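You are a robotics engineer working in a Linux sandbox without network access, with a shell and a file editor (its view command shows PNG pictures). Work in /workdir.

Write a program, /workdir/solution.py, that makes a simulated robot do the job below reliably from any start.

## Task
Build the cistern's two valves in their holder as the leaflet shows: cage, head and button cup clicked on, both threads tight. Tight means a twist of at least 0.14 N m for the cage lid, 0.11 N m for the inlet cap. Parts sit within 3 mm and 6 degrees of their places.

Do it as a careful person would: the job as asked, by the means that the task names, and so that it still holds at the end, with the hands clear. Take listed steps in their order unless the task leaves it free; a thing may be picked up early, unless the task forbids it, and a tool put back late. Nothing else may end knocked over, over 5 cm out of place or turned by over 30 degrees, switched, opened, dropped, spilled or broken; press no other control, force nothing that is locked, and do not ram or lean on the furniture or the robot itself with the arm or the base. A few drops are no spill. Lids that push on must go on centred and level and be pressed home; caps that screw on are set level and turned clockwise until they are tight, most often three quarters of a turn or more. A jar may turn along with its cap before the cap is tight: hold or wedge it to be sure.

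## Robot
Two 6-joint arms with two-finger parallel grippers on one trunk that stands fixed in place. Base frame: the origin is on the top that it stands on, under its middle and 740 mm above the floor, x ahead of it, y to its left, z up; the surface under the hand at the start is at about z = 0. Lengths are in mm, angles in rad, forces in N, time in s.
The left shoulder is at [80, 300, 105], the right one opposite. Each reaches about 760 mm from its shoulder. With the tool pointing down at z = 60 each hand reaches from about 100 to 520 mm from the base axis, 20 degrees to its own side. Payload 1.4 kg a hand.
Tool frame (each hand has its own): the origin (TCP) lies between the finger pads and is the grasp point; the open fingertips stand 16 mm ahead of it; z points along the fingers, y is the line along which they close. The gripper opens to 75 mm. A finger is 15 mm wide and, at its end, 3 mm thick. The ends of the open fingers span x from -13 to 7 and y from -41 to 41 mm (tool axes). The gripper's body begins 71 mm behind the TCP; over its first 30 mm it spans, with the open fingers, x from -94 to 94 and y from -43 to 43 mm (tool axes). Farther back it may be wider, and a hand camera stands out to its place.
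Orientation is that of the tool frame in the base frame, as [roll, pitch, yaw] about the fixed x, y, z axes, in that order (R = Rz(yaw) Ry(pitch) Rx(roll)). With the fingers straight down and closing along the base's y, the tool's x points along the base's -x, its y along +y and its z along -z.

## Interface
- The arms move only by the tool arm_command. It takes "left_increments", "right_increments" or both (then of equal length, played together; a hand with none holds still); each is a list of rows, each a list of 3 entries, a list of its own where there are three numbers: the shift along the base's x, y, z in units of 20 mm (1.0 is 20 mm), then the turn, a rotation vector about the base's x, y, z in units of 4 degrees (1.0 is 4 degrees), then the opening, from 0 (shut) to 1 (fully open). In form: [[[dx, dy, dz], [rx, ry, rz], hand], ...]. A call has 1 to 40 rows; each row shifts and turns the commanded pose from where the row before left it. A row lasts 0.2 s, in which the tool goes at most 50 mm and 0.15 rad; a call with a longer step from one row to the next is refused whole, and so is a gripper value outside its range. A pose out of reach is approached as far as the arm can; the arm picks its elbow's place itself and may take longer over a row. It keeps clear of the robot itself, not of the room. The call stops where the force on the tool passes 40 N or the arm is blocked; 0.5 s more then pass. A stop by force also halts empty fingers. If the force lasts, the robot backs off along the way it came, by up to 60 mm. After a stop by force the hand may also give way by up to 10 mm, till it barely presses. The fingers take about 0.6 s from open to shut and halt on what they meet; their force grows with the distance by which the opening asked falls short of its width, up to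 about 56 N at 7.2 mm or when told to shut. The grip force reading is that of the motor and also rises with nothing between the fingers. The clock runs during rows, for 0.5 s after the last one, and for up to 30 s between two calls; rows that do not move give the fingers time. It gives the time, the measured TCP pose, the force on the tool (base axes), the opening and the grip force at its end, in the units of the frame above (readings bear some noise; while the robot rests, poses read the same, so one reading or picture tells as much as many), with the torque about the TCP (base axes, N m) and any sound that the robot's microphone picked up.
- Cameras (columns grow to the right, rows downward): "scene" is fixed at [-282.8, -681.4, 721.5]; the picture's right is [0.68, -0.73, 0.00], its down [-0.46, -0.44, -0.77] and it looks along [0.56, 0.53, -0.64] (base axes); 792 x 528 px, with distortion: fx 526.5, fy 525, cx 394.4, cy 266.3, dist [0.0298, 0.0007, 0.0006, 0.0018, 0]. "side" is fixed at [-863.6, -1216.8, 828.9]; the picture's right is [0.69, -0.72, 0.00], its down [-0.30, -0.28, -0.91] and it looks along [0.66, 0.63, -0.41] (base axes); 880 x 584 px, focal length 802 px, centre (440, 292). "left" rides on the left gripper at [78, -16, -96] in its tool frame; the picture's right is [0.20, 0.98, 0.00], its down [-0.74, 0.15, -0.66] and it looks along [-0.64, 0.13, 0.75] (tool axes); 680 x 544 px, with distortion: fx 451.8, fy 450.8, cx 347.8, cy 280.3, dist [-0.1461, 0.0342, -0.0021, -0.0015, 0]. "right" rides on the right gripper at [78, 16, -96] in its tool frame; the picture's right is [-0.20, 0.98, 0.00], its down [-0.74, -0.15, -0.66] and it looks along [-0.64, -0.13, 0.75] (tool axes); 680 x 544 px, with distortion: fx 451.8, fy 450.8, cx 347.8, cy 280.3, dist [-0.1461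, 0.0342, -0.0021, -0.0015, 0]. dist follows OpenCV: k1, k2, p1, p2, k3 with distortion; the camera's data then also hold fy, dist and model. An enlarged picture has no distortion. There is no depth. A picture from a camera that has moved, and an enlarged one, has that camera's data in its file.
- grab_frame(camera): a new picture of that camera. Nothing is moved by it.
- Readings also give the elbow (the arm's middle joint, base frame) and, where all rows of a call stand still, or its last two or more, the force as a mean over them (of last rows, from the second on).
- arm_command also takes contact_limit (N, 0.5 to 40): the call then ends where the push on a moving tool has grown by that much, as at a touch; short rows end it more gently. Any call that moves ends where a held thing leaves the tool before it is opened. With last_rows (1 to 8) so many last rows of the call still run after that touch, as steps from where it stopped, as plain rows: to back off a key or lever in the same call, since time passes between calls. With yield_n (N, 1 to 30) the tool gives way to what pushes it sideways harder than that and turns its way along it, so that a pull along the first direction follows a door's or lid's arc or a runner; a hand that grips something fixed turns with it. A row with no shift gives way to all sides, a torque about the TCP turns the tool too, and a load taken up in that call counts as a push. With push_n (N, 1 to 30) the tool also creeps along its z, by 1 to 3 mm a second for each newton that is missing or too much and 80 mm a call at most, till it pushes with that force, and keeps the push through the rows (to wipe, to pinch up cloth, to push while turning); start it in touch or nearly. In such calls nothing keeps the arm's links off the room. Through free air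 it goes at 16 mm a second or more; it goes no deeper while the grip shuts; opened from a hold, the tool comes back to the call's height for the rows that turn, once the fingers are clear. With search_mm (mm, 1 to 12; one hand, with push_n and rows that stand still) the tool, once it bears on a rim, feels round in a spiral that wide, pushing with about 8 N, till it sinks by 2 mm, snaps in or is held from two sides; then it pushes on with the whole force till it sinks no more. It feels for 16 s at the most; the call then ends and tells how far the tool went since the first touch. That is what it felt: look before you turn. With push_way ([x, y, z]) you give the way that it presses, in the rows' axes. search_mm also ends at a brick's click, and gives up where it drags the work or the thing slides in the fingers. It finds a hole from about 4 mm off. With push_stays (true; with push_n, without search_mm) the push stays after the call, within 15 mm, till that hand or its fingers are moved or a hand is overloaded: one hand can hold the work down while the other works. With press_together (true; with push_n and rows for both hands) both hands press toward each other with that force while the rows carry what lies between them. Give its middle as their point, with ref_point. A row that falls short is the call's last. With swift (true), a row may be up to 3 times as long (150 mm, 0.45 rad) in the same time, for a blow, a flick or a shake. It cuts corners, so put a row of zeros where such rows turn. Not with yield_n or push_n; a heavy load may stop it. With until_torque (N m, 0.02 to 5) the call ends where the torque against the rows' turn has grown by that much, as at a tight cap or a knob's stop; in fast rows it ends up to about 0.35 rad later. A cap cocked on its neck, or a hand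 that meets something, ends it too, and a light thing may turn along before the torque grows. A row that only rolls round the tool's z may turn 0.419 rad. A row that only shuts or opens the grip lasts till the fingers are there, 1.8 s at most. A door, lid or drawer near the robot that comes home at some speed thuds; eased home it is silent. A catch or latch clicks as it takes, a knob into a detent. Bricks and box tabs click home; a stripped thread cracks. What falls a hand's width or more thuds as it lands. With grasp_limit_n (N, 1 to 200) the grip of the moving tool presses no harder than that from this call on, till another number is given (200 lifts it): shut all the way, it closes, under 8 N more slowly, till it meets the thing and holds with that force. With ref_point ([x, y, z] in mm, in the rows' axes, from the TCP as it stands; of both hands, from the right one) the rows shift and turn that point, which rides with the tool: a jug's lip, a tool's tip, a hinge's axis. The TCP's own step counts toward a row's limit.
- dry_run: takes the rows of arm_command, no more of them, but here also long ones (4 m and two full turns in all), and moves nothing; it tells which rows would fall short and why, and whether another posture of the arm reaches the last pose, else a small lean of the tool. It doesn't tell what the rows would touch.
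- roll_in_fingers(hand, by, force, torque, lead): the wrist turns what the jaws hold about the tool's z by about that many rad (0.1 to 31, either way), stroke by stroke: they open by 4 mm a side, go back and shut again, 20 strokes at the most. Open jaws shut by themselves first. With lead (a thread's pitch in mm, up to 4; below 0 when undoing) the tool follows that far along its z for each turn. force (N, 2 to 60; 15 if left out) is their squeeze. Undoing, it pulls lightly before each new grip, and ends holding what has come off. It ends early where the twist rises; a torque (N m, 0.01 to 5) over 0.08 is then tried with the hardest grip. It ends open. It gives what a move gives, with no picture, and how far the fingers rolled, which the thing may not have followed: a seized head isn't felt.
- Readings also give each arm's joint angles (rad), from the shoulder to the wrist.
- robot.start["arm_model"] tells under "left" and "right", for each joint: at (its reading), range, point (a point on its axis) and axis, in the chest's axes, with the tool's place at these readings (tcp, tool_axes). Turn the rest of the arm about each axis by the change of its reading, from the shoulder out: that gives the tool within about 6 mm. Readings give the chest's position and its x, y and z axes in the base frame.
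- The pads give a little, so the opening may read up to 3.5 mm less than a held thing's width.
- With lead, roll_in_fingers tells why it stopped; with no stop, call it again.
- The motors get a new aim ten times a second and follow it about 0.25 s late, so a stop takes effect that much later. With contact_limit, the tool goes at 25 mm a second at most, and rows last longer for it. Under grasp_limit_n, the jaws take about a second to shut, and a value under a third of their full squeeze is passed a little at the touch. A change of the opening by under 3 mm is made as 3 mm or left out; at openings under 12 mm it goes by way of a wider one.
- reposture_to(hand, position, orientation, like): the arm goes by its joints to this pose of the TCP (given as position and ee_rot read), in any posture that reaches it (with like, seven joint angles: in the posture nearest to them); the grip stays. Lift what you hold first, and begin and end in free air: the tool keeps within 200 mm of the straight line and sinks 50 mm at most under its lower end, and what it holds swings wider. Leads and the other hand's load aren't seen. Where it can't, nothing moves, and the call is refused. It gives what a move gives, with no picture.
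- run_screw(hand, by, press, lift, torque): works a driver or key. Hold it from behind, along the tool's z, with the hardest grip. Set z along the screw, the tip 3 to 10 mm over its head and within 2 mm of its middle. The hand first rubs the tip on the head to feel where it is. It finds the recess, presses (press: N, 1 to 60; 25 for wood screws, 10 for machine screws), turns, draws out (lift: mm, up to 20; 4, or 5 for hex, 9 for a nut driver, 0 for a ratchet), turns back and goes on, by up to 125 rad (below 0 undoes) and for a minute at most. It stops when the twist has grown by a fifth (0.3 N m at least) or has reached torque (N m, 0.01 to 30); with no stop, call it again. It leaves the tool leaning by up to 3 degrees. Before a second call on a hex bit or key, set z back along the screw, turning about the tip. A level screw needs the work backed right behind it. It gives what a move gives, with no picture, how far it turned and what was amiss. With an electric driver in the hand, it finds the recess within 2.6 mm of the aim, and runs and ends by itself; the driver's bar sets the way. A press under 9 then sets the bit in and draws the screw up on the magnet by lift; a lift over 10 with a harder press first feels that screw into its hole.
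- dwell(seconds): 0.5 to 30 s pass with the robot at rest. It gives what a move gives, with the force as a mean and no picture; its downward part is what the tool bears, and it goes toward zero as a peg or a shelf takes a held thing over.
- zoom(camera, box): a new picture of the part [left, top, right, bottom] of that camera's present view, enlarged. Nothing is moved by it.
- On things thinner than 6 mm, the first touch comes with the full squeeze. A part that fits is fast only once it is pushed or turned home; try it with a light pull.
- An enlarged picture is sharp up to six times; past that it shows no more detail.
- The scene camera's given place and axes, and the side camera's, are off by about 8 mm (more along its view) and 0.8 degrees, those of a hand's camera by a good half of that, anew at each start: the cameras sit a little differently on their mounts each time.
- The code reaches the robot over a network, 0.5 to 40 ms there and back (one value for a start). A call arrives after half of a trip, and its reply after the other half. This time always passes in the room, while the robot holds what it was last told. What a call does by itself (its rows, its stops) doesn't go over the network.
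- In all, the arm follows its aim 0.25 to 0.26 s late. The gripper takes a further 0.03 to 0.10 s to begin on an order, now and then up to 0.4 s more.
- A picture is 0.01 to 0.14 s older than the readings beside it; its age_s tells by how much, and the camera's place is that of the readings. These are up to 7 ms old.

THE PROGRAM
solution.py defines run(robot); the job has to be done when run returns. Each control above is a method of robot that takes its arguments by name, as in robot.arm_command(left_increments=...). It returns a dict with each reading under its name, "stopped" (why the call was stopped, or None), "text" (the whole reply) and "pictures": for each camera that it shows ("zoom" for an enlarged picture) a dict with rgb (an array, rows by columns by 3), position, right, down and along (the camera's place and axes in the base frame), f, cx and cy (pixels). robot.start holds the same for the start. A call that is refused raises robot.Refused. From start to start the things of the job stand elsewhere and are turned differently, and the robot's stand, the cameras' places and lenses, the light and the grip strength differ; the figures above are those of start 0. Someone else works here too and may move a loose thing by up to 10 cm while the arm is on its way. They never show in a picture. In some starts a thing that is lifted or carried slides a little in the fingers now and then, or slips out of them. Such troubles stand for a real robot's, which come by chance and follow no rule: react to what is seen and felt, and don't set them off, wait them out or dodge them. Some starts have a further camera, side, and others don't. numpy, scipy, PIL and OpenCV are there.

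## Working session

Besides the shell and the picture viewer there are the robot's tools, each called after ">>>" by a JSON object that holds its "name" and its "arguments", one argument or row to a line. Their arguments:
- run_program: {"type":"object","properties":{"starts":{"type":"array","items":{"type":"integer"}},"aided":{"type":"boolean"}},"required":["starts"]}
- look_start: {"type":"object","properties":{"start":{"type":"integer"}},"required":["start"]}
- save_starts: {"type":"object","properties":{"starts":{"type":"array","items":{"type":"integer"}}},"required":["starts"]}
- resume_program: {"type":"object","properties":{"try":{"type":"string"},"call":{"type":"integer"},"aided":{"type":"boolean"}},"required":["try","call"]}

Start 0 reads:
t: 0.0
left_position: [396.4, 297.1, 111.5]
left_ee_rot: [-3.138, -0.026, 3.142]
left_ft_force: [-0.5, -0.9, 0.1]
left_moment: [0.03, 0.03, -0.02]
left_width: 75.0
left_grip_force: 0.1
left_joint angles: [0.005, 0.449, 0.0, 1.333, 1.388, 1.567, 0.005]
left_elbow: [194.0, 299.0, 343.0]
right_position: [397.7, -296.8, 119.3]
right_ee_rot: [3.137, -0.03, -3.142]
right_ft_force: [0.3, 1.2, 0.2]
right_moment: [0.0, 0.0, 0.01]
right_width: 75.0
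right_grip_force: 0.1
right_joint angles: [0.007, 0.459, 0.0, 1.286, 1.426, 1.566, 0.007]
right_elbow: [196.8, -299.1, 341.8]
chest position: [0.1, -0.0, 105.0]
chest axes: [[1.0, 0.0, 0.0], [0.0, 1.0, 0.0], [0.0, 0.0, 1.0]]
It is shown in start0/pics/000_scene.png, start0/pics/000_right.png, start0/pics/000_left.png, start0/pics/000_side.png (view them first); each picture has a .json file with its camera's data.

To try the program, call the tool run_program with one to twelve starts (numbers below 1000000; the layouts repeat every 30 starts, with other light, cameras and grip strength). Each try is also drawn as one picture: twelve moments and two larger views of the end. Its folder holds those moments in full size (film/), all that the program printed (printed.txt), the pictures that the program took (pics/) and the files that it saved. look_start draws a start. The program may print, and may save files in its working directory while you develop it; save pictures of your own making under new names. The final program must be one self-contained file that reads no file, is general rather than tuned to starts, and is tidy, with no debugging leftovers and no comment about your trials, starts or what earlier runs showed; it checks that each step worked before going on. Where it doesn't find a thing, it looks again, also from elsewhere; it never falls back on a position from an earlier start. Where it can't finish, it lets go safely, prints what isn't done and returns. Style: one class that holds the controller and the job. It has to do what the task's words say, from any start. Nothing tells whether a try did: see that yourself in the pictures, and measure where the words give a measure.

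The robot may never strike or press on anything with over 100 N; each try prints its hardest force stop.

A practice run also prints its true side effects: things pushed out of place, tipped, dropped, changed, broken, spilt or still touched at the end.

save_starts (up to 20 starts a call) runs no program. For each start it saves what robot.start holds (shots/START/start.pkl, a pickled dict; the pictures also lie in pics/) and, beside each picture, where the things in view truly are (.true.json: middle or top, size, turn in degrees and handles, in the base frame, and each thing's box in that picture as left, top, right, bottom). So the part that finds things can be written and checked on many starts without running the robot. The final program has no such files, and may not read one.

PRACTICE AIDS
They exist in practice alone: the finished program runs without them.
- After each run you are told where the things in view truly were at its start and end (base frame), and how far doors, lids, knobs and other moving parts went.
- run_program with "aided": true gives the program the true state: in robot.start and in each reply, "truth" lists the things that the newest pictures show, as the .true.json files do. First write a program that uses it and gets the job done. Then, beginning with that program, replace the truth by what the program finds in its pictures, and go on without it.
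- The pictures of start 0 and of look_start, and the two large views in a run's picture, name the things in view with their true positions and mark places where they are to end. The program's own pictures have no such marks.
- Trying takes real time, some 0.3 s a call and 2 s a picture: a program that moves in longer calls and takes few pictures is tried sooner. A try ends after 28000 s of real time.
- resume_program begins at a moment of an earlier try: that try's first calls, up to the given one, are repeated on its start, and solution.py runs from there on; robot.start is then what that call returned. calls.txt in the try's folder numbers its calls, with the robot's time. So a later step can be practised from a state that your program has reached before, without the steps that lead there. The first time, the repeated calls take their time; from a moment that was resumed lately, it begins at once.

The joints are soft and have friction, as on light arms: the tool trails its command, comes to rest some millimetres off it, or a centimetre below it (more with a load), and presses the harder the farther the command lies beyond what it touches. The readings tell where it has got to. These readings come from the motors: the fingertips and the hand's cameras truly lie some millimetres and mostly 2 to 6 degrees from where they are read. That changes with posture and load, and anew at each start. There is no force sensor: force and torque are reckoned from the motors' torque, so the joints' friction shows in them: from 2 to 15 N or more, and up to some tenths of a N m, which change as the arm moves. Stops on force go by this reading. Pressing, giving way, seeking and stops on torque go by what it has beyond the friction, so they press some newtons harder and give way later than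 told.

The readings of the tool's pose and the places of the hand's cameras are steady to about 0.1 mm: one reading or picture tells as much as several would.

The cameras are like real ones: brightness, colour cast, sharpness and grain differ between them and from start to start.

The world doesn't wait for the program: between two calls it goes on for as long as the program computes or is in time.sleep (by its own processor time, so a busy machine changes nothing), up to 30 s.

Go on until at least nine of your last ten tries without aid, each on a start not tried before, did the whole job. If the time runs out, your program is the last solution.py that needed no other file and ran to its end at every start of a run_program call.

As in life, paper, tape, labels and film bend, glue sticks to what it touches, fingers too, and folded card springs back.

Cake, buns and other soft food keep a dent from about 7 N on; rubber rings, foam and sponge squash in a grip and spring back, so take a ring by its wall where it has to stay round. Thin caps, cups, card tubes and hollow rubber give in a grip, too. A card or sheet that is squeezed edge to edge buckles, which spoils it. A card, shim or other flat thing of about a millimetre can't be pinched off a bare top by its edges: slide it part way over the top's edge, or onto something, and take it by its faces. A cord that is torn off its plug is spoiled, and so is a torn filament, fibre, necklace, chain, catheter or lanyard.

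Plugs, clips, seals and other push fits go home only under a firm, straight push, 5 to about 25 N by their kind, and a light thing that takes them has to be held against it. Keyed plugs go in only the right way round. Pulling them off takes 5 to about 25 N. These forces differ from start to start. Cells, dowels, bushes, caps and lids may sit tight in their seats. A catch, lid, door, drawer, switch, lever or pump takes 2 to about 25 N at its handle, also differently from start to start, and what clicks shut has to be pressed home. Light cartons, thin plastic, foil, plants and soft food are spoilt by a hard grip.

```bash
cd /workdir; ls -laR . | head -50; cat start0/pics/*.json; nproc; free -g; python3 -c "import sys,numpy,scipy,cv2,PIL;print(sys.version,numpy.__version__,scipy.__version__,cv2.__version__,PIL.__version__)"
```

```text
.:
total 16
drwxr-xr-x  4 agent agent 4096 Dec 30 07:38 .
drwxr-xr-x 22 root  root  4096 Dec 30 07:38 ..
drwxr-xr-x  2 agent agent 4096 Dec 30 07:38 pics
drwxr-xr-x  3 agent agent 4096 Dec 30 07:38 start0

./pics:
total 8
drwxr-xr-x 2 agent agent 4096 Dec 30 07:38 .
drwxr-xr-x 4 agent agent 4096 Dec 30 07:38 ..

./start0:
total 12
drwxr-xr-x 3 agent agent 4096 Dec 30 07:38 .
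drwxr-xr-x 4 agent agent 4096 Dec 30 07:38 ..
drwxr-xr-x 2 agent agent 4096 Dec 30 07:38 pics

./start0/pics:
total 2316
drwxr-xr-x 2 agent agent   4096 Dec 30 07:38 .
drwxr-xr-x 3 agent agent   4096 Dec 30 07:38 ..
-rw-r--r-- 1 agent agent    275 Jan  1  1970 000_left.json
-rw-r--r-- 1 agent agent 450329 Jan  1  1970 000_left.png
-rw-r--r-- 1 agent agent    273 Jan  1  1970 000_right.json
-rw-r--r-- 1 agent agent 481375 Jan  1  1970 000_right.png
-rw-r--r-- 1 agent agent    273 Jan  1  1970 000_scene.json
-rw-r--r-- 1 agent agent 556212 Jan  1  1970 000_scene.png
-rw-r--r-- 1 agent agent    197 Jan  1  1970 000_side.json
-rw-r--r-- 1 agent agent 855766 Jan  1  1970 000_side.png
{"position": [320.7, 282.2, 210.1], "right": [-0.2024, 0.9793, 0.0023], "down": [0.7547, 0.1544, 0.6376], "along": [0.6241, 0.1307, -0.7703], "f": 451.8, "cx": 347.8, "cy": 280.3, "fy": 450.8, "dist": [-0.1461, 0.0342, -0.0021, -0.0015, 0], "model": "radial", "age_s": 0.019}{"position": [322.6, -280.2, 217.8], "right": [0.204, 0.9789, 0.0005], "down": [0.7566, -0.158, 0.6344], "along": [0.6212, -0.129, -0.773], "f": 451.8, "cx": 347.8, "cy": 280.3, "fy": 450.8, "dist": [-0.1461, 0.0342, -0.0021, -0.0015, 0], "model": "radial", "age_s": 0.035}{"position": [-282.8, -681.4, 721.5], "right": [0.6842, -0.7293, 0.0], "down": [-0.4645, -0.4358, -0.7709], "along": [0.5622, 0.5274, -0.637], "f": 526.5, "cx": 394.4, "cy": 266.3, "fy": 525.0, "dist": [0.0298, 0.0007, 0.0006, 0.0018, 0], "model": "radial", "age_s": 0.029}{"position": [-863.6, -1216.8, 828.9], "right": [0.6901, -0.7237, 0.0], "down": [-0.2977, -0.2839, -0.9115], "along": [0.6596, 0.629, -0.4114], "f": 802.3, "cx": 440.0, "cy": 292.0, "age_s": 0.019}2
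               total        used        free      shared  buff/cache   available
Mem:               3           0           3           0           0           3
Swap:              0           0           0
3.13.15 (main, Aug  5 2026, 12:25:43) [GCC 15.3.0] 2.3.5 1.16.1 4.12.0 12.3.0
```

View /workdir/start0/pics/000_scene.png

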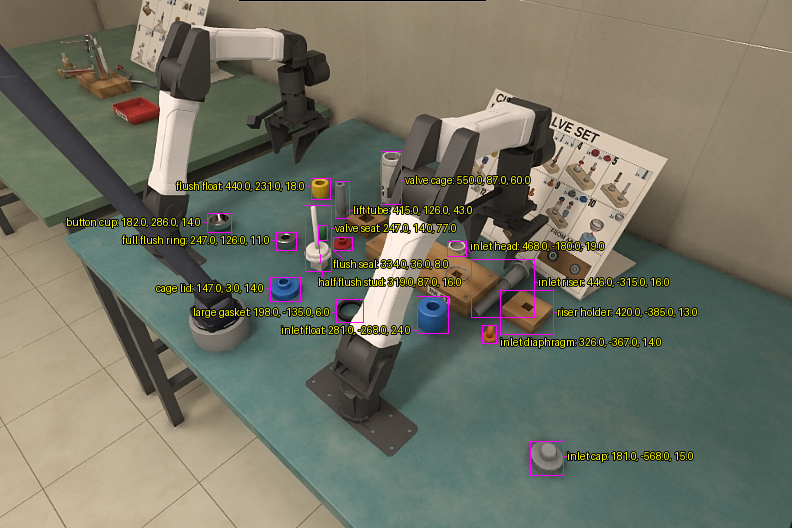

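View /workdir/start0/pics/000_right.png

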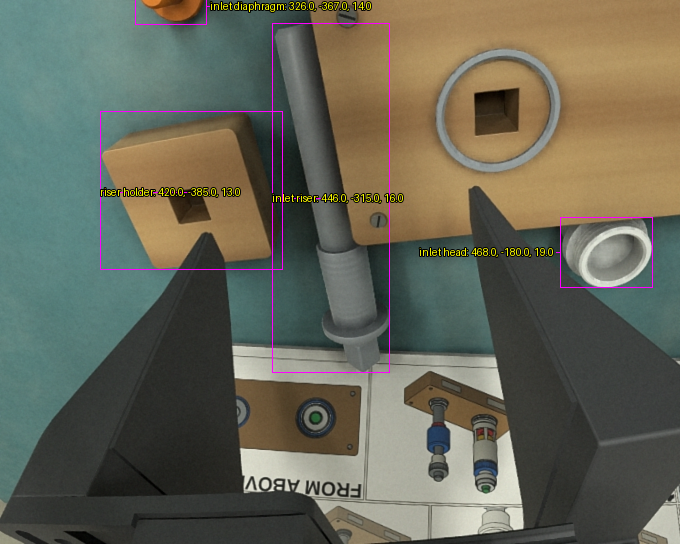

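View /workdir/start0/pics/000_left.png

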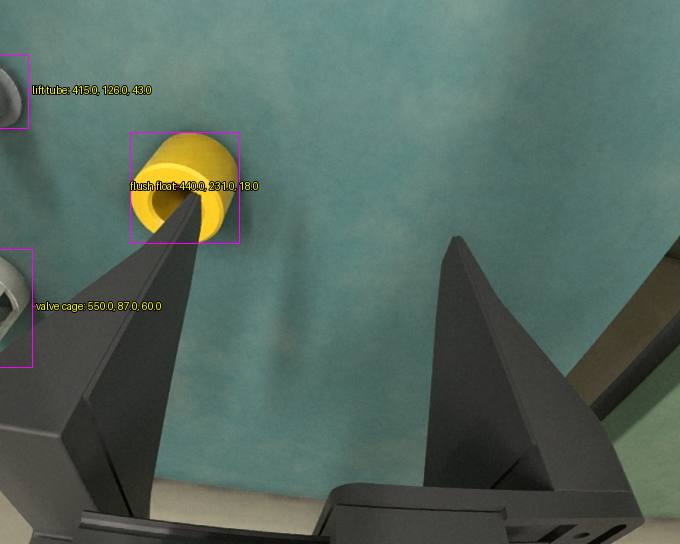

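View /workdir/start0/pics/000_side.png

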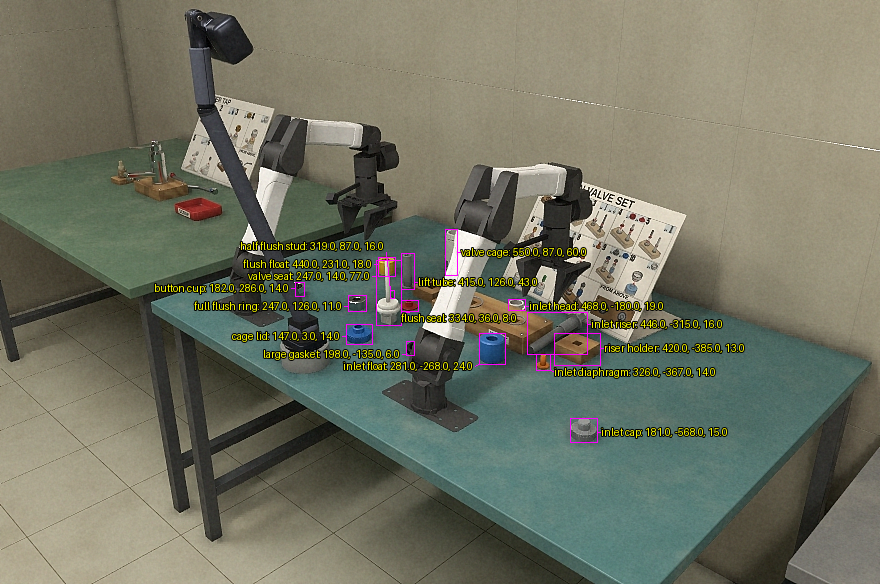

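>>> {"name": "save_starts", "arguments": {
  "starts": [0,1,2,3,4,5,6,7,8,9,10,11,12,13,14,15,16,17,18,19]
}}

```text
shots/0: start.pkl, pics/000_scene.true.json, pics/000_right.true.json, pics/000_left.true.json, pics/000_side.true.json
shots/1: start.pkl, pics/000_scene.true.json, pics/000_right.true.json, pics/000_left.true.json, pics/000_side.true.json
shots/2: start.pkl, pics/000_scene.true.json, pics/000_right.true.json, pics/000_left.true.json, pics/000_side.true.json
shots/3: start.pkl, pics/000_scene.true.json, pics/000_right.true.json, pics/000_left.true.json, pics/000_side.true.json
shots/4: start.pkl, pics/000_scene.true.json, pics/000_right.true.json, pics/000_left.true.json, pics/000_side.true.json
shots/5: start.pkl, pics/000_scene.true.json, pics/000_right.true.json, pics/000_left.true.json, pics/000_side.true.json
shots/6: start.pkl, pics/000_scene.true.json, pics/000_right.true.json, pics/000_left.true.json, pics/000_side.true.json
shots/7: start.pkl, pics/000_scene.true.json, pics/000_right.true.json, pics/000_left.true.json, pics/000_side.true.json
shots/8: start.pkl, pics/000_scene.true.json, pics/000_right.true.json, pics/000_left.true.json, pics/000_side.true.json
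shots/9: start.pkl, pics/000_scene.true.json, pics/000_right.true.json, pics/000_left.true.json, pics/000_side.true.json
shots/10: start.pkl, pics/000_scene.true.json, pics/000_right.true.json, pics/000_left.true.json, pics/000_side.true.json
shots/11: start.pkl, pics/000_scene.true.json, pics/000_right.true.json, pics/000_left.true.json, pics/000_side.true.json
shots/12: start.pkl, pics/000_scene.true.json, pics/000_right.true.json, pics/000_left.true.json, pics/000_side.true.json
shots/13: start.pkl, pics/000_scene.true.json, pics/000_right.true.json, pics/000_left.true.json, pics/000_side.true.json
shots/14: start.pkl, pics/000_scene.true.json, pics/000_right.true.json, pics/000_left.true.json, pics/000_side.true.json
shots/15: start.pkl, pics/000_scene.true.json, pics/000_right.true.json, pics/000_left.true.json, pics/000_side.true.json
shots/16: start.pkl, pics/000_scene.true.json, pics/000_right.true.json, pics/000_left.true.json, pics/000_side.true.json
shots/17: start.pkl, pics/000_scene.true.json, pics/000_right.true.json, pics/000_left.true.json, pics/000_side.true.json
shots/18: start.pkl, pics/000_scene.true.json, pics/000_right.true.json, pics/000_left.true.json, pics/000_side.true.json
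shots/19: start.pkl, pics/000_scene.true.json, pics/000_right.true.json, pics/000_left.true.json, pics/000_side.true.json
```

>>> {"name": "save_starts", "arguments": {
  "starts": [20,21,22,23,24,25,26,27,28,29,30,31]
}}

```text
shots/20: start.pkl, pics/000_scene.true.json, pics/000_right.true.json, pics/000_left.true.json, pics/000_side.true.json
shots/21: start.pkl, pics/000_scene.true.json, pics/000_right.true.json, pics/000_left.true.json, pics/000_side.true.json
shots/22: start.pkl, pics/000_scene.true.json, pics/000_right.true.json, pics/000_left.true.json, pics/000_side.true.json
shots/23: start.pkl, pics/000_scene.true.json, pics/000_right.true.json, pics/000_left.true.json, pics/000_side.true.json
shots/24: start.pkl, pics/000_scene.true.json, pics/000_right.true.json, pics/000_left.true.json, pics/000_side.true.json
shots/25: start.pkl, pics/000_scene.true.json, pics/000_right.true.json, pics/000_left.true.json, pics/000_side.true.json
shots/26: start.pkl, pics/000_scene.true.json, pics/000_right.true.json, pics/000_left.true.json, pics/000_side.true.json
shots/27: start.pkl, pics/000_scene.true.json, pics/000_right.true.json, pics/000_left.true.json, pics/000_side.true.json
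shots/28: start.pkl, pics/000_scene.true.json, pics/000_right.true.json, pics/000_left.true.json, pics/000_side.true.json
shots/29: start.pkl, pics/000_scene.true.json, pics/000_right.true.json, pics/000_left.true.json, pics/000_side.true.json
shots/30: start.pkl, pics/000_scene.true.json, pics/000_right.true.json, pics/000_left.true.json, pics/000_side.true.json
shots/31: start.pkl, pics/000_scene.true.json, pics/000_right.true.json, pics/000_left.true.json, pics/000_side.true.json
```

```bash
cd /workdir; ls shots/0 shots/0/pics; cat shots/0/pics/000_scene.true.json; echo; python3 -c "
import pickle
s=pickle.load(open('shots/0/start.pkl','rb'))
for k,v in s.items():
    if k=='pictures':
        for c,p in v.items(): print(c,{a:(b if a!='rgb' else b.shape) for a,b in p.items()})
    else: print(k,repr(v)[:2500])
"
```

```text
shots/0:
pics
start.pkl

shots/0/pics:
000_left.json
000_left.png
000_left.true.json
000_right.json
000_right.png
000_right.true.json
000_scene.json
000_scene.png
000_scene.true.json
000_side.json
000_side.png
000_side.true.json
{"time_s": 0.0, "things": [{"name": "large gasket", "centre": [198.0, -135.0, 6.0], "size": [56.0, 56.0, 11.0], "yaw": -62.0, "tilt": 0, "foot_top_z": [0.0, 11.0], "box": [336, 299, 363, 322]}, {"name": "valve seat", "centre": [247.0, 14.0, 77.0], "size": [56.0, 56.0, 153.0], "yaw": 14.0, "tilt": 0, "foot_top_z": [0.0, 153.0], "box": [305, 205, 331, 271]}, {"name": "flush seal", "centre": [334.0, 36.0, 8.0], "size": [42.0, 40.0, 16.0], "yaw": -93.0, "tilt": 0, "foot_top_z": [0.0, 16.0], "box": [333, 237, 352, 250]}, {"name": "lift tube", "centre": [415.0, 126.0, 43.0], "size": [34.0, 32.0, 86.0], "yaw": 67.0, "tilt": 0, "foot_top_z": [0.0, 86.0], "box": [335, 181, 349, 218]}, {"name": "flush float", "centre": [440.0, 231.0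, 18.0], "size": [43.0, 43.0, 36.0], "yaw": -125.0, "tilt": 0, "foot_top_z": [0.0, 36.0], "box": [311, 178, 330, 199]}, {"name": "full flush ring", "centre": [247.0, 126.0, 11.0], "size": [42.0, 40.0, 22.0], "yaw": -36.0, "tilt": 0, "foot_top_z": [0.0, 22.0], "box": [276, 232, 296, 250]}, {"name": "half flush stud", "centre": [319.0, 87.0, 16.0], "size": [18.0, 18.0, 31.0], "yaw": 14.0, "tilt": 0, "foot_top_z": [0.0, 31.0], "box": [318, 225, 327, 240]}, {"name": "inlet riser", "centre": [446.0, -315.0, 16.0], "size": [40.0, 40.0, 192.0], "yaw": 94.0, "tilt": 94, "foot_top_z": [-18.0, 50.0], "box": [471, 259, 534, 317]}, {"name": "inlet float", "centre": [281.0, -268.0, 24.0], "size": [54.0, 54.0, 48.0], "yaw": -86.0, "tilt": 0, "foot_top_z": [0.0, 48.0], "box": [417, 296, 448, 333]}, {"name": "inlet diaphragm", "centre": [326.0, -367.0, 14.0], "size": [27.0, 27.0, 27.0], "yaw": 156.0, "tilt": 0, "foot_top_z": [0.0, 27.0], "box": [482, 325, 496, 343]}, {"name": "valve cage", "centre": [550.0, 87.0, 60.0], "size": [56.0, 56.0, 120.0], "yaw": -113.0, "tilt": 0, "foot_top_z": [0.0, 120.0], "box": [381, 151, 401, 204]}, {"name": "cage lid", "centre": [147.0, 3.0, 14.0], "size": [56.0, 56.0, 28.0], "yaw": -155.0, "tilt": 0, "foot_top_z": [0.0, 28.0], "box": [270, 277, 300, 301]}, {"name": "button cup", "centre": [182.0, 286.0, 14.0], "size": [50.0, 50.0, 27.0], "yaw": 56.0, "tilt": 0, "foot_top_z": [0.0, 27.0], "box": [207, 213, 231, 232]}, {"name": "inlet head", "centre": [468.0, -180.0, 19.0], "size": [42.0, 42.0, 38.0], "yaw": 122.0, "tilt": 0, "foot_top_z": [0.0, 38.0], "box": [447, 241, 466, 256]}, {"name": "inlet cap", "centre": [181.0, -568.0, 15.0], "size": [45.0, 45.0, 30.0], "yaw": 107.0, "tilt": 0, "foot_top_z": [0.0, 30.0], "box": [530, 441, 563, 475]}, {"name": "riser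 holder", "centre": [420.0, -385.0, 13.0], "size": [70.0, 70.0, 26.0], "yaw": -90.0, "tilt": 0, "foot_top_z": [0.0, 26.0], "box": [500, 290, 553, 334]}]}
stopped None
text 't: 0.0\nleft_position: [396.4, 297.1, 111.5]\nleft_ee_rot: [-3.138, -0.026, 3.142]\nleft_ft_force: [-0.5, -0.9, 0.1]\nleft_moment: [0.03, 0.03, -0.02]\nleft_width: 75.0\nleft_grip_force: 0.1\nleft_joint angles: [0.005, 0.449, 0.0, 1.333, 1.388, 1.567, 0.005]\nleft_elbow: [194.0, 299.0, 343.0]\nright_position: [397.7, -296.8, 119.3]\nright_ee_rot: [3.137, -0.03, -3.142]\nright_ft_force: [0.3, 1.2, 0.2]\nright_moment: [0.0, 0.0, 0.01]\nright_width: 75.0\nright_grip_force: 0.1\nright_joint angles: [0.007, 0.459, 0.0, 1.286, 1.426, 1.566, 0.007]\nright_elbow: [196.8, -299.1, 341.8]\nchest position: [0.1, -0.0, 105.0]\nchest axes: [[1.0, 0.0, 0.0], [0.0, 1.0, 0.0], [0.0, 0.0, 1.0]]'
t 0.0
left_position [396.4, 297.1, 111.5]
left_ee_rot [-3.138, -0.026, 3.142]
left_ft_force [-0.5, -0.9, 0.1]
left_moment [0.03, 0.03, -0.02]
left_width 75.0
left_grip_force 0.1
left_joint angles [0.005, 0.449, 0.0, 1.333, 1.388, 1.567, 0.005]
left_elbow [194.0, 299.0, 343.0]
right_position [397.7, -296.8, 119.3]
right_ee_rot [3.137, -0.03, -3.142]
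right_ft_force [0.3, 1.2, 0.2]
right_moment [0.0, 0.0, 0.01]
right_width 75.0
right_grip_force 0.1
right_joint angles [0.007, 0.459, 0.0, 1.286, 1.426, 1.566, 0.007]
right_elbow [196.8, -299.1, 341.8]
chest position [0.1, -0.0, 105.0]
chest axes [[1.0, 0.0, 0.0], [0.0, 1.0, 0.0], [0.0, 0.0, 1.0]]
scene {'position': array([-282.8, -681.4,  721.5]), 'right': array([ 0.6842, -0.7293,  0.    ]), 'down': array([-0.4645, -0.4358, -0.7709]), 'along': array([ 0.5622,  0.5274, -0.637 ]), 'f': 526.5, 'cx': 394.4, 'cy': 266.3, 'fy': 525.0, 'dist': array([0.0298, 0.0007, 0.0006, 0.0018, 0.    ]), 'model': 'radial', 'age_s': 0.029, 'rgb': (528, 792, 3)}
right {'position': array([ 322.6, -280.2,  217.8]), 'right': array([2.040e-01, 9.789e-01, 5.000e-04]), 'down': array([ 0.7566, -0.158 ,  0.6344]), 'along': array([ 0.6212, -0.129 , -0.773 ]), 'f': 451.8, 'cx': 347.8, 'cy': 280.3, 'fy': 450.8, 'dist': array([-0.1461,  0.0342, -0.0021, -0.0015,  0.    ]), 'model': 'radial', 'age_s': 0.035, 'rgb': (544, 680, 3)}
left {'position': array([320.7, 282.2, 210.1]), 'right': array([-0.2024,  0.9793,  0.0023]), 'down': array([0.7547, 0.1544, 0.6376]), 'along': array([ 0.6241,  0.1307, -0.7703]), 'f': 451.8, 'cx': 347.8, 'cy': 280.3, 'fy': 450.8, 'dist': array([-0.1461,  0.0342, -0.0021, -0.0015,  0.    ]), 'model': 'radial', 'age_s': 0.019, 'rgb': (544, 680, 3)}
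side {'position': array([ -863.6, -1216.8,   828.9]), 'right': array([ 0.6901, -0.7237,  0.    ]), 'down': array([-0.2977, -0.2839, -0.9115]), 'along': array([ 0.6596,  0.629 , -0.4114]), 'f': 802.3, 'cx': 440.0, 'cy': 292.0, 'age_s': 0.019, 'rgb': (584, 880, 3)}
arm_model {'left': {'at': [0.00593, 0.44803, 0.0, 1.33273, 1.38666, 1.56661, 0.00559], 'range': [[-2.58309, 3.01942], [-1.53589, 2.05949], [0.0, 0.0], [0.03491, 3.05433], [-1.53589, 1.53589], [0.03491, 3.10669], [-2.05949, 2.05949]], 'point': [[60.0, 300.0, -40.9], [80.0, 299.9, 0.0], [80.0, 299.9, 0.0], [194.3, 299.2, 238.0], [446.5, 297.7, 245.6], [484.0, 297.5, 170.6], [443.6, 297.6, 136.3]], 'axis': [[0.0, 0.0, -1.0], [0.0059, 1.0, 0.0], [0.0, 0.0, 0.0], [0.0059, 1.0, 0.0], [0.0059, 1.0, 0.0], [0.9997, -0.0059, -0.0259], [0.0259, 0.0041, 0.9997]], 'slides': [False, False, False, False, False, False, False], 'tcp': [396.3, 297.1, 6.5], 'tool_axes': [[-0.9997, 0.0004, 0.0259], [0.0003, 1.0, -0.0041], [-0.0259, -0.0041, -0.9997]]}, 'right': {'at': [0.00663, 0.45937, 0.0, 1.28596, 1.42558, 1.56539, 0.00716], 'range': [[-2.58309, 3.01942], [-1.53589, 2.05949], [0.0, 0.0], [0.03491, 3.05433], [-1.53589, 1.53589], [0.03491, 3.10669], [-2.05949, 2.05949]], 'point': [[60.0, -300.0, -40.9], [80.0, -299.8, 0.0], [80.0, -299.8, 0.0], [197.1, -299.1, 236.7], [448.7, -297.4, 253.2], [486.1, -297.2, 178.1], [445.6, -297.3, 144.0]], 'axis': [[0.0, 0.0, 1.0], [-0.0066, 1.0, 0.0], [0.0, 0.0, 0.0], [-0.0066, 1.0, 0.0], [-0.0066, 1.0, 0.0], [-0.9996, -0.0066, 0.0292], [-0.0293, 0.0052, -0.9996]], 'slides': [False, False, False, False, False, False, False], 'tcp': [397.7, -296.6, 14.3], 'tool_axes': [[-0.9996, 0.0007, 0.0293], [0.0008, 1.0, 0.0052], [-0.0293, 0.0052, -0.9996]]}}
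```

```bash
cd /workdir; python3 -c "
import json,glob
from PIL import Image
for s in range(32):
    th={}
    for f in glob.glob(f'shots/{s}/pics/*.true.json'):
        for t in json.load(open(f))['things']: th[t['name']]=t
    print(s,len(th),'side' if glob.glob(f'shots/{s}/pics/000_side.png') else '', ' '.join(f\"{n.split()[-1][:4]}({t['centre'][0]:.0f},{t['centre'][1]:.0f}{',T%d'%t['tilt'] if t['tilt'] else ''})\" for n,t in th.items()))
ims=[Image.open(f'shots/{s}/pics/000_scene.png') for s in range(1,7)]
W=Image.new('RGB',(792*2,528*3))
for i,im in enumerate(ims): W.paste(im,((i%2)*792,(i//2)*528))
W.save('pics/m1.png')
"
```

```text
0 16 side gask(198,-135) seat(247,14) seal(334,36) tube(415,126) floa(440,231) ring(247,126) stud(319,87) rise(446,-315,T94) floa(281,-268) diap(326,-367) cage(550,87) lid(147,3) cup(182,286) head(468,-180) cap(181,-568) hold(420,-385)
1 16 side gask(439,-8) seat(575,-87) seal(185,-280) tube(160,65) floa(233,-199) ring(486,-188) stud(74,-108) gask(216,-353) rise(475,-504,T94) ring(242,-640) floa(286,-279) diap(467,-756) cage(204,-94,T90) lid(431,186) cup(327,-44) head(331,-564)
2 16 side gask(473,-204) seat(297,-98) seal(265,-181) tube(293,-250) floa(224,10) ring(339,-20) stud(455,156) gask(95,-104) rise(230,-478,T94) ring(487,-284) floa(187,-298) diap(269,-586) cage(454,17,T90) lid(125,57) cup(143,-185) head(70,-508)
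3 16 side gask(295,-40) seat(543,148) seal(168,-253) tube(239,-250) floa(86,-6) ring(105,-88) stud(269,259) gask(230,-184) rise(268,-463,T93) ring(204,-25) floa(180,-566) diap(388,-539) cage(368,229,T90) lid(385,121) cup(285,104) head(150,-450)
4 16 side gask(212,576) seat(540,519) seal(247,148) tube(477,267) floa(103,453) ring(295,689) stud(58,595) gask(200,355) rise(262,289,T93) ring(168,167) floa(386,-22) diap(178,82) cage(355,589,T90) lid(577,698) cup(260,441) head(283,50)
5 16 side gask(127,203) seat(458,235,T9) seal(246,305) tube(420,408) floa(156,390) ring(331,406) stud(198,130) gask(163,58) rise(416,-321,T94) ring(197,-249) floa(113,-115) diap(250,-45) cage(335,541,T90) lid(558,491) cup(590,360) head(326,-171)
6 16 side gask(330,480) seat(534,245) seal(130,218) tube(671,151) floa(410,228) ring(362,301) stud(241,379) gask(311,245) rise(131,1,T94) ring(292,114) floa(469,-13) diap(396,-129) cage(825,255,T90) lid(631,353) cup(710,421) head(245,-254)
7 16 side gask(226,-100) seat(61,-86) seal(178,-276) tube(276,52) floa(170,-372) ring(263,-302) stud(158,-23) gask(257,-420) rise(401,-594,T94) ring(515,-284) floa(155,-664) diap(340,-497) cage(380,15,T90) lid(551,-4) cup(144,-191) head(92,-482)
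8 16 side gask(72,116) seat(380,146) seal(276,-197) tube(266,-90) floa(136,-87) ring(230,97) stud(296,145) gask(257,-340) rise(424,-533,T94) ring(495,-255) floa(173,-293) diap(256,-446) cage(557,86,T90) lid(323,51) cup(204,-175) head(221,-504)
9 16 side gask(238,-203) seat(551,190) seal(307,-411) tube(268,222) floa(123,-111) ring(298,5) stud(285,-55) gask(205,8) rise(241,-380) ring(513,-488) floa(226,-458) diap(448,-626) cage(314,119,T90) lid(148,124) cup(360,216) head(149,-193)
10 16 side gask(147,129) seat(482,266) seal(302,327) tube(287,263) floa(301,188) ring(118,455) stud(208,323) gask(541,-228) rise(386,-314,T94) ring(253,-169) floa(257,-76) diap(197,-187) cage(439,384) lid(489,476) cup(301,483) head(476,-14)
11 16 side gask(152,-218) seat(194,-42) seal(298,52) tube(160,-119) floa(269,-124) ring(378,186) stud(576,56) gask(380,-601) rise(189,-455,T94) ring(260,-386) floa(482,-338) diap(179,-323) cage(481,96,T90) lid(308,270) cup(139,99) head(505,-536)
12 16 side gask(265,-97) seat(491,40) seal(254,-9) tube(473,-87) floa(159,-137) ring(250,69) stud(119,158) gask(177,10) rise(319,-483,T94) ring(137,-521) floa(173,-431) diap(412,-556) cage(336,195,T90) lid(525,139) cup(328,32) head(241,-243)
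13 16 side gask(236,-257) seat(104,53) seal(221,-139) tube(235,-4) floa(171,232) ring(388,352) stud(250,231) gask(101,-85) rise(423,-161,T94) ring(170,-56) floa(380,-493) diap(203,-348) cage(458,182) lid(437,8) cup(86,140) head(263,-554)
14 16 side gask(548,-14) seat(481,-241) seal(267,-328) tube(281,-184) floa(359,27) ring(194,8) stud(511,-147) gask(143,-385) rise(289,-485,T94) ring(104,-453) floa(108,-620) diap(456,-619) cage(375,183,T90) lid(201,-169) cup(170,-267) head(267,-256)
15 16 side gask(211,-236) seat(295,66) seal(332,-568) tube(474,-14) floa(153,19) ring(260,-32) stud(486,-153) gask(150,-148) rise(253,-590,T94) ring(54,-558) floa(476,-311) diap(317,-305) cage(411,194,T90) lid(494,109) cup(40,-108) head(120,-437)
16 16 side gask(207,215) seat(501,463) seal(299,-99) tube(498,128) floa(182,331) ring(407,670) stud(530,595) gask(286,136) rise(150,-106,T94) ring(373,-231) floa(137,124) diap(487,-44) cage(352,510,T90) lid(120,479) cup(338,388) head(502,56)
17 16 side gask(309,146) seat(251,-29) seal(503,-177) tube(132,215) floa(259,-104) ring(387,264) stud(377,359) gask(510,-19) rise(369,-536,T94) ring(500,-255) floa(290,-309) diap(173,-86) cage(502,215,T90) lid(278,336) cup(157,297) head(175,-199)
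18 16 side gask(258,-71) seat(336,341) seal(477,155) tube(282,36) floa(160,507) ring(631,360) stud(285,408) gask(146,100) rise(465,-296,T94) ring(494,10) floa(144,-4) diap(92,-92) cage(380,580,T90) lid(165,184) cup(216,393) head(276,-190)
19 16 side gask(157,229) seat(187,383) seal(333,276) tube(268,403) floa(139,77) ring(256,514) stud(233,287) gask(241,108) rise(202,-89,T94) ring(191,-200) floa(260,-305) diap(451,-242) cage(542,381,T90) lid(405,515) cup(253,178) head(313,29)
20 16 side gask(262,344) seat(370,532,T90) seal(288,136) tube(436,733) floa(446,627) ring(232,748) stud(242,561) gask(499,331) rise(130,-25,T94) ring(142,240) floa(243,15) diap(281,210) cage(331,693,T90) lid(309,562) cup(199,481) head(463,-55)
21 16 side gask(284,-173) seat(224,170) seal(315,-8) tube(387,123) floa(224,-15) ring(108,-52) stud(495,-65) gask(279,-322) rise(471,-439,T88) ring(290,-478) floa(195,-290) diap(221,-438) cage(512,161,T90) lid(144,-155) cup(258,69) head(197,-501)
22 16 side gask(184,105) seat(539,203,T69) seal(332,283) tube(259,0) floa(391,442) ring(207,445) stud(312,521) gask(290,372) rise(500,-79,T94) ring(151,-25) floa(263,-78) diap(429,-276) cage(531,345,T90) lid(276,127) cup(517,464) head(468,114)
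23 16 side gask(81,-163) seat(311,132) seal(236,-278) tube(229,43) floa(430,233) ring(389,150) stud(332,213) gask(342,-556) rise(415,-422,T81) ring(237,-404) floa(129,-467) diap(152,-280) cage(496,120,T90) lid(142,49) cup(224,-112) head(286,-492)
24 16 side gask(291,223) seat(527,638) seal(281,414) tube(85,549) floa(136,444) ring(458,749) stud(201,406) gask(206,197) rise(493,301,T94) ring(238,-97) floa(166,113) diap(485,140) cage(263,726,T90) lid(321,562) cup(88,651) head(254,84)
25 16 side gask(290,-88) seat(316,131) seal(211,13) tube(275,-201) floa(162,-148) ring(238,151) stud(239,234) gask(181,-459) rise(296,-532,T95) ring(286,-535) floa(546,-506) diap(261,-266) cage(117,106,T90) lid(511,6) cup(315,17) head(514,-207)
26 16 side gask(126,-134) seat(187,-49) seal(196,49) tube(378,-68) floa(279,-96) ring(509,51) stud(523,116) gask(313,16) rise(525,-486,T94) ring(472,-522) floa(281,-182) diap(219,-411) cage(174,151,T90) lid(304,129) cup(367,276) head(392,-527)
27 16 side gask(261,-317) seat(512,-10) seal(188,-394) tube(263,-409) floa(189,76) ring(100,-99) stud(259,79) gask(152,-250) rise(436,-470,T94) ring(100,-482) floa(336,-561) diap(215,-645) cage(481,-200,T90) lid(312,-43) cup(339,-129) head(240,-239)
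28 16 side gask(139,69) seat(185,355) seal(485,45) tube(182,145) floa(306,524) ring(270,625) stud(304,368) gask(492,174) rise(238,-41,T94) ring(241,96) floa(262,-90) diap(354,-112) cage(481,571,T90) lid(124,440) cup(270,271) head(102,-53)
29 16 side gask(260,-47) seat(334,354) seal(165,-62) tube(431,278) floa(489,110) ring(224,297) stud(281,46) gask(210,-309) rise(198,-154,T94) ring(493,-122) floa(332,-284) diap(486,-366) cage(569,275,T90) lid(509,391) cup(167,214) head(252,-238)
30 16 side gask(198,-135) seat(247,14) seal(334,36) tube(415,126) floa(440,231) ring(247,126) stud(319,87) gask(467,-45) rise(446,-315,T94) ring(278,-131) floa(281,-268) diap(326,-367) cage(550,87) lid(147,3) cup(182,286) head(468,-180)
31 16 side gask(439,-8) seat(575,-87) seal(185,-280) tube(160,65) floa(233,-199) ring(486,-188) stud(74,-108) gask(216,-353) rise(475,-504,T94) ring(242,-640) floa(286,-279) diap(467,-756) cage(204,-94,T90) lid(431,186) cup(327,-44) head(331,-564)
```

View /workdir/pics/m1.png

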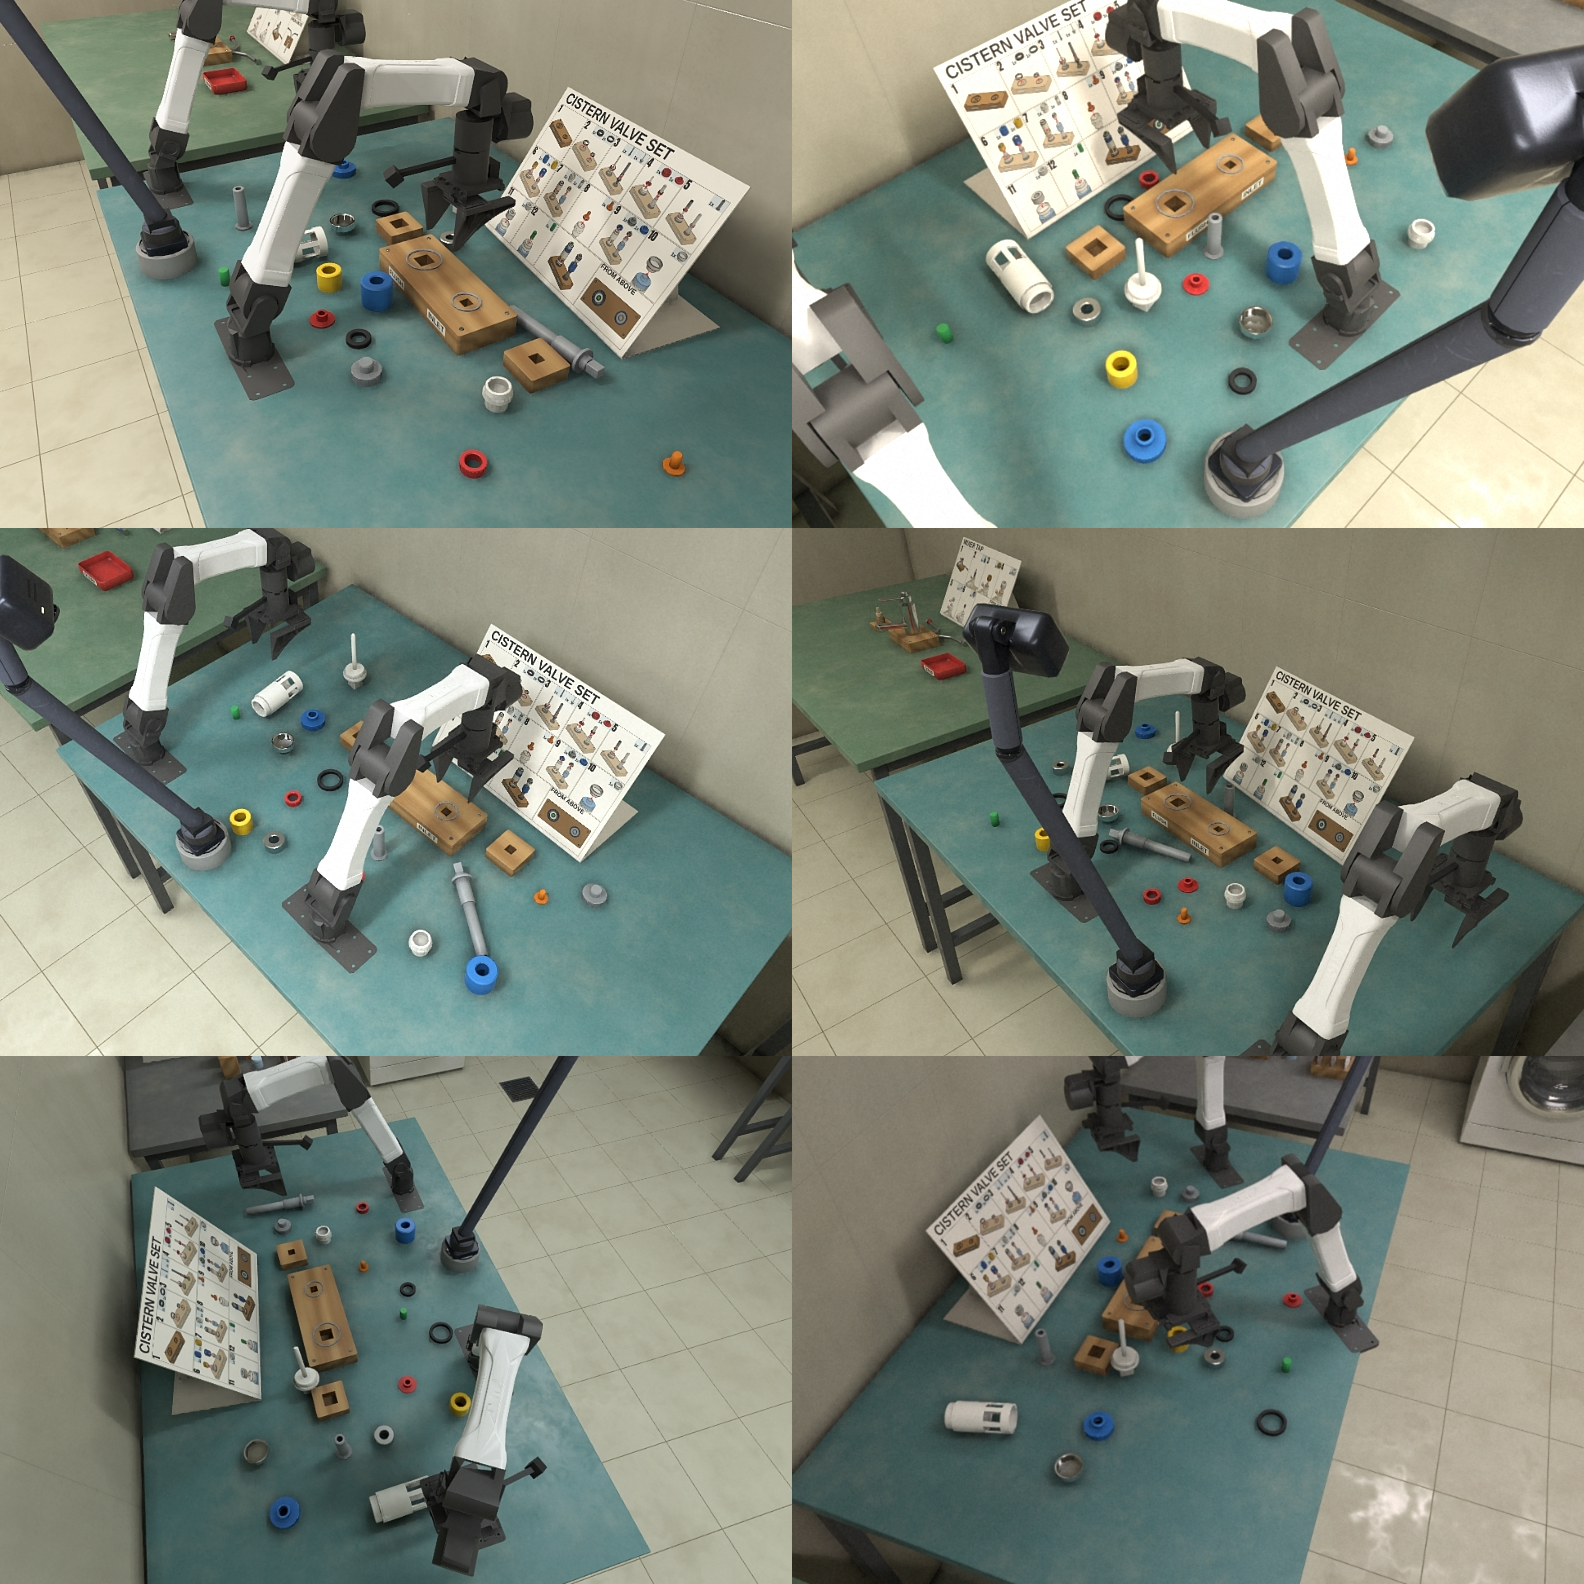

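```bash
cd /workdir; cat > solution.py <<'E'
import numpy as np
from PIL import Image
def run(robot):
    print(robot.start.get('truth'))
    print([k for k in dir(robot) if not k.startswith('_')])
    i=0
    for box in ([480,80,760,360],[510,85,650,200],[610,130,750,250],[490,150,620,250],[590,180,730,300],[480,200,600,300],[560,240,700,360]):
        r=robot.zoom(camera='scene',box=box)
        p=r['pictures']['zoom']
        print({a:(b if a!='rgb' else b.shape) for a,b in p.items()})
        print(r['text'], r.keys())
E
```

```text
(no output)
```

>>> {"name": "run_program", "arguments": {
  "starts": [1],
  "aided": true
}}

```text
start 1: the program ran to its end; ended at 0 s after 7 calls; force stops 0; side effects: none; picture: runs/003_start1/film.png
truly, at the start (base frame, mm): large gasket middle [439.0, -8.0, 6.0], turned -25.0 degrees; valve seat middle [575.0, -87.0, 77.0], turned 14.0 degrees; flush seal middle [185.0, -280.0, 8.0], turned 12.0 degrees; lift tube middle [160.0, 65.0, 43.0], turned 37.0 degrees; flush float middle [233.0, -199.0, 18.0], turned 161.0 degrees; full flush ring middle [486.0, -188.0, 11.0], turned -62.0 degrees; half flush stud middle [74.0, -108.0, 16.0], turned 153.0 degrees; small gasket middle [216.0, -353.0, 5.0], turned 52.0 degrees; inlet riser middle [475.0, -504.0, 16.0], turned -174.0 degrees; height ring middle [242.0, -640.0, 7.0], turned -179.0 degrees; inlet float middle [286.0, -279.0, 24.0], turned 101.0 degrees; inlet diaphragm middle [467.0, -756.0, 14.0], turned 159.0 degrees; valve cage middle [204.0, -94.0, 28.0], turned 176.0 degrees; cage lid middle [431.0, 186.0, 14.0], turned 175.0 degrees; button cup middle [327.0, -44.0, 14.0], turned -118.0 degrees; inlet head middle [331.0, -564.0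, 19.0], turned -142.0 degrees
truly, at the end (base frame, mm): large gasket middle [439.0, -8.0, 6.0], turned -25.0 degrees; valve seat middle [575.0, -87.0, 77.0], turned 14.0 degrees; flush seal middle [185.0, -280.0, 8.0], turned 12.0 degrees; lift tube middle [160.0, 65.0, 43.0], turned 37.0 degrees; flush float middle [233.0, -199.0, 18.0], turned 161.0 degrees; full flush ring middle [486.0, -188.0, 11.0], turned -62.0 degrees; half flush stud middle [74.0, -108.0, 16.0], turned 153.0 degrees; small gasket middle [216.0, -353.0, 5.0], turned 52.0 degrees; inlet riser middle [475.0, -504.0, 16.0], turned -174.0 degrees; height ring middle [242.0, -640.0, 7.0], turned -179.0 degrees; inlet float middle [286.0, -279.0, 24.0], turned 101.0 degrees; inlet diaphragm middle [467.0, -756.0, 14.0], turned 159.0 degrees; valve cage middle [204.0, -94.0, 28.0], turned 176.0 degrees; cage lid middle [431.0, 186.0, 14.0], turned 175.0 degrees; button cup middle [327.0, -44.0, 14.0], turned -118.0 degrees; inlet head middle [331.0, -564.0, 19.0], turned -142.0 degrees
 an f, cx and cy of its own', 'truth', 'pictures'])
{'position': array([  -98.9, -1076.1,   693.2]), 'right': array([ 0.8925, -0.451 ,  0.    ]), 'down': array([-0.2594, -0.5134, -0.818 ]), 'along': array([ 0.3689,  0.7301, -0.5752]), 'f': 3036.7, 'cx': -443.7, 'cy': 824.6, 'age_s': 0.131, 'rgb': (524, 792, 3)}
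4.55 times; it has an f, cx and cy of its own dict_keys(['stopped', 'text', '4.55 times; it has an f, cx and cy of its own', 'truth', 'pictures'])
{'position': array([  -98.9, -1076.1,   693.2]), 'right': array([ 0.8925, -0.451 ,  0.    ]), 'down': array([-0.2594, -0.5134, -0.818 ]), 'along': array([ 0.3689,  0.7301, -0.5752]), 'f': 2918.7, 'cx': -841.8, 'cy': 595.0, 'age_s': 0.118, 'rgb': (524, 792, 3)}
4.37 times; it has an f, cx and cy of its own dict_keys(['stopped', 'text', '4.37 times; it has an f, cx and cy of its own', 'truth', 'pictures'])
{'position': array([  -98.9, -1076.1,   693.2]), 'right': array([ 0.8925, -0.451 ,  0.    ]), 'down': array([-0.2594, -0.5134, -0.818 ]), 'along': array([ 0.3689,  0.7301, -0.5752]), 'f': 3489.2, 'cx': -440.3, 'cy': 608.9, 'age_s': 0.138, 'rgb': (524, 792, 3)}
5.23 times; it has an f, cx and cy of its own dict_keys(['stopped', 'text', '5.23 times; it has an f, cx and cy of its own', 'truth', 'pictures'])
{'position': array([  -98.9, -1076.1,   693.2]), 'right': array([ 0.8925, -0.451 ,  0.    ]), 'down': array([-0.2594, -0.5134, -0.818 ]), 'along': array([ 0.3689,  0.7301, -0.5752]), 'f': 2916.7, 'cx': -755.7, 'cy': 376.7, 'age_s': 0.115, 'rgb': (524, 792, 3)}
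4.37 times; it has an f, cx and cy of its own dict_keys(['stopped', 'text', '4.37 times; it has an f, cx and cy of its own', 'truth', 'pictures'])
{'position': array([  -98.9, -1076.1,   693.2]), 'right': array([ 0.8925, -0.451 ,  0.    ]), 'down': array([-0.2594, -0.5134, -0.818 ]), 'along': array([ 0.3689,  0.7301, -0.5752]), 'f': 3489.2, 'cx': -362.6, 'cy': 347.0, 'age_s': 0.135, 'rgb': (524, 792, 3)}
5.23 times; it has an f, cx and cy of its own dict_keys(['stopped', 'text', '5.23 times; it has an f, cx and cy of its own', 'truth', 'pictures'])
{'position': array([  -98.9, -1076.1,   693.2]), 'right': array([ 0.8925, -0.451 ,  0.    ]), 'down': array([-0.2594, -0.5134, -0.818 ]), 'along': array([ 0.3689,  0.7301, -0.5752]), 'f': 2912.8, 'cx': -625.4, 'cy': 114.9, 'age_s': 0.112, 'rgb': (524, 792, 3)}
4.37 times; it has an f, cx and cy of its own dict_keys(['stopped', 'text', '4.37 times; it has an f, cx and cy of its own', 'truth', 'pictures'])
```

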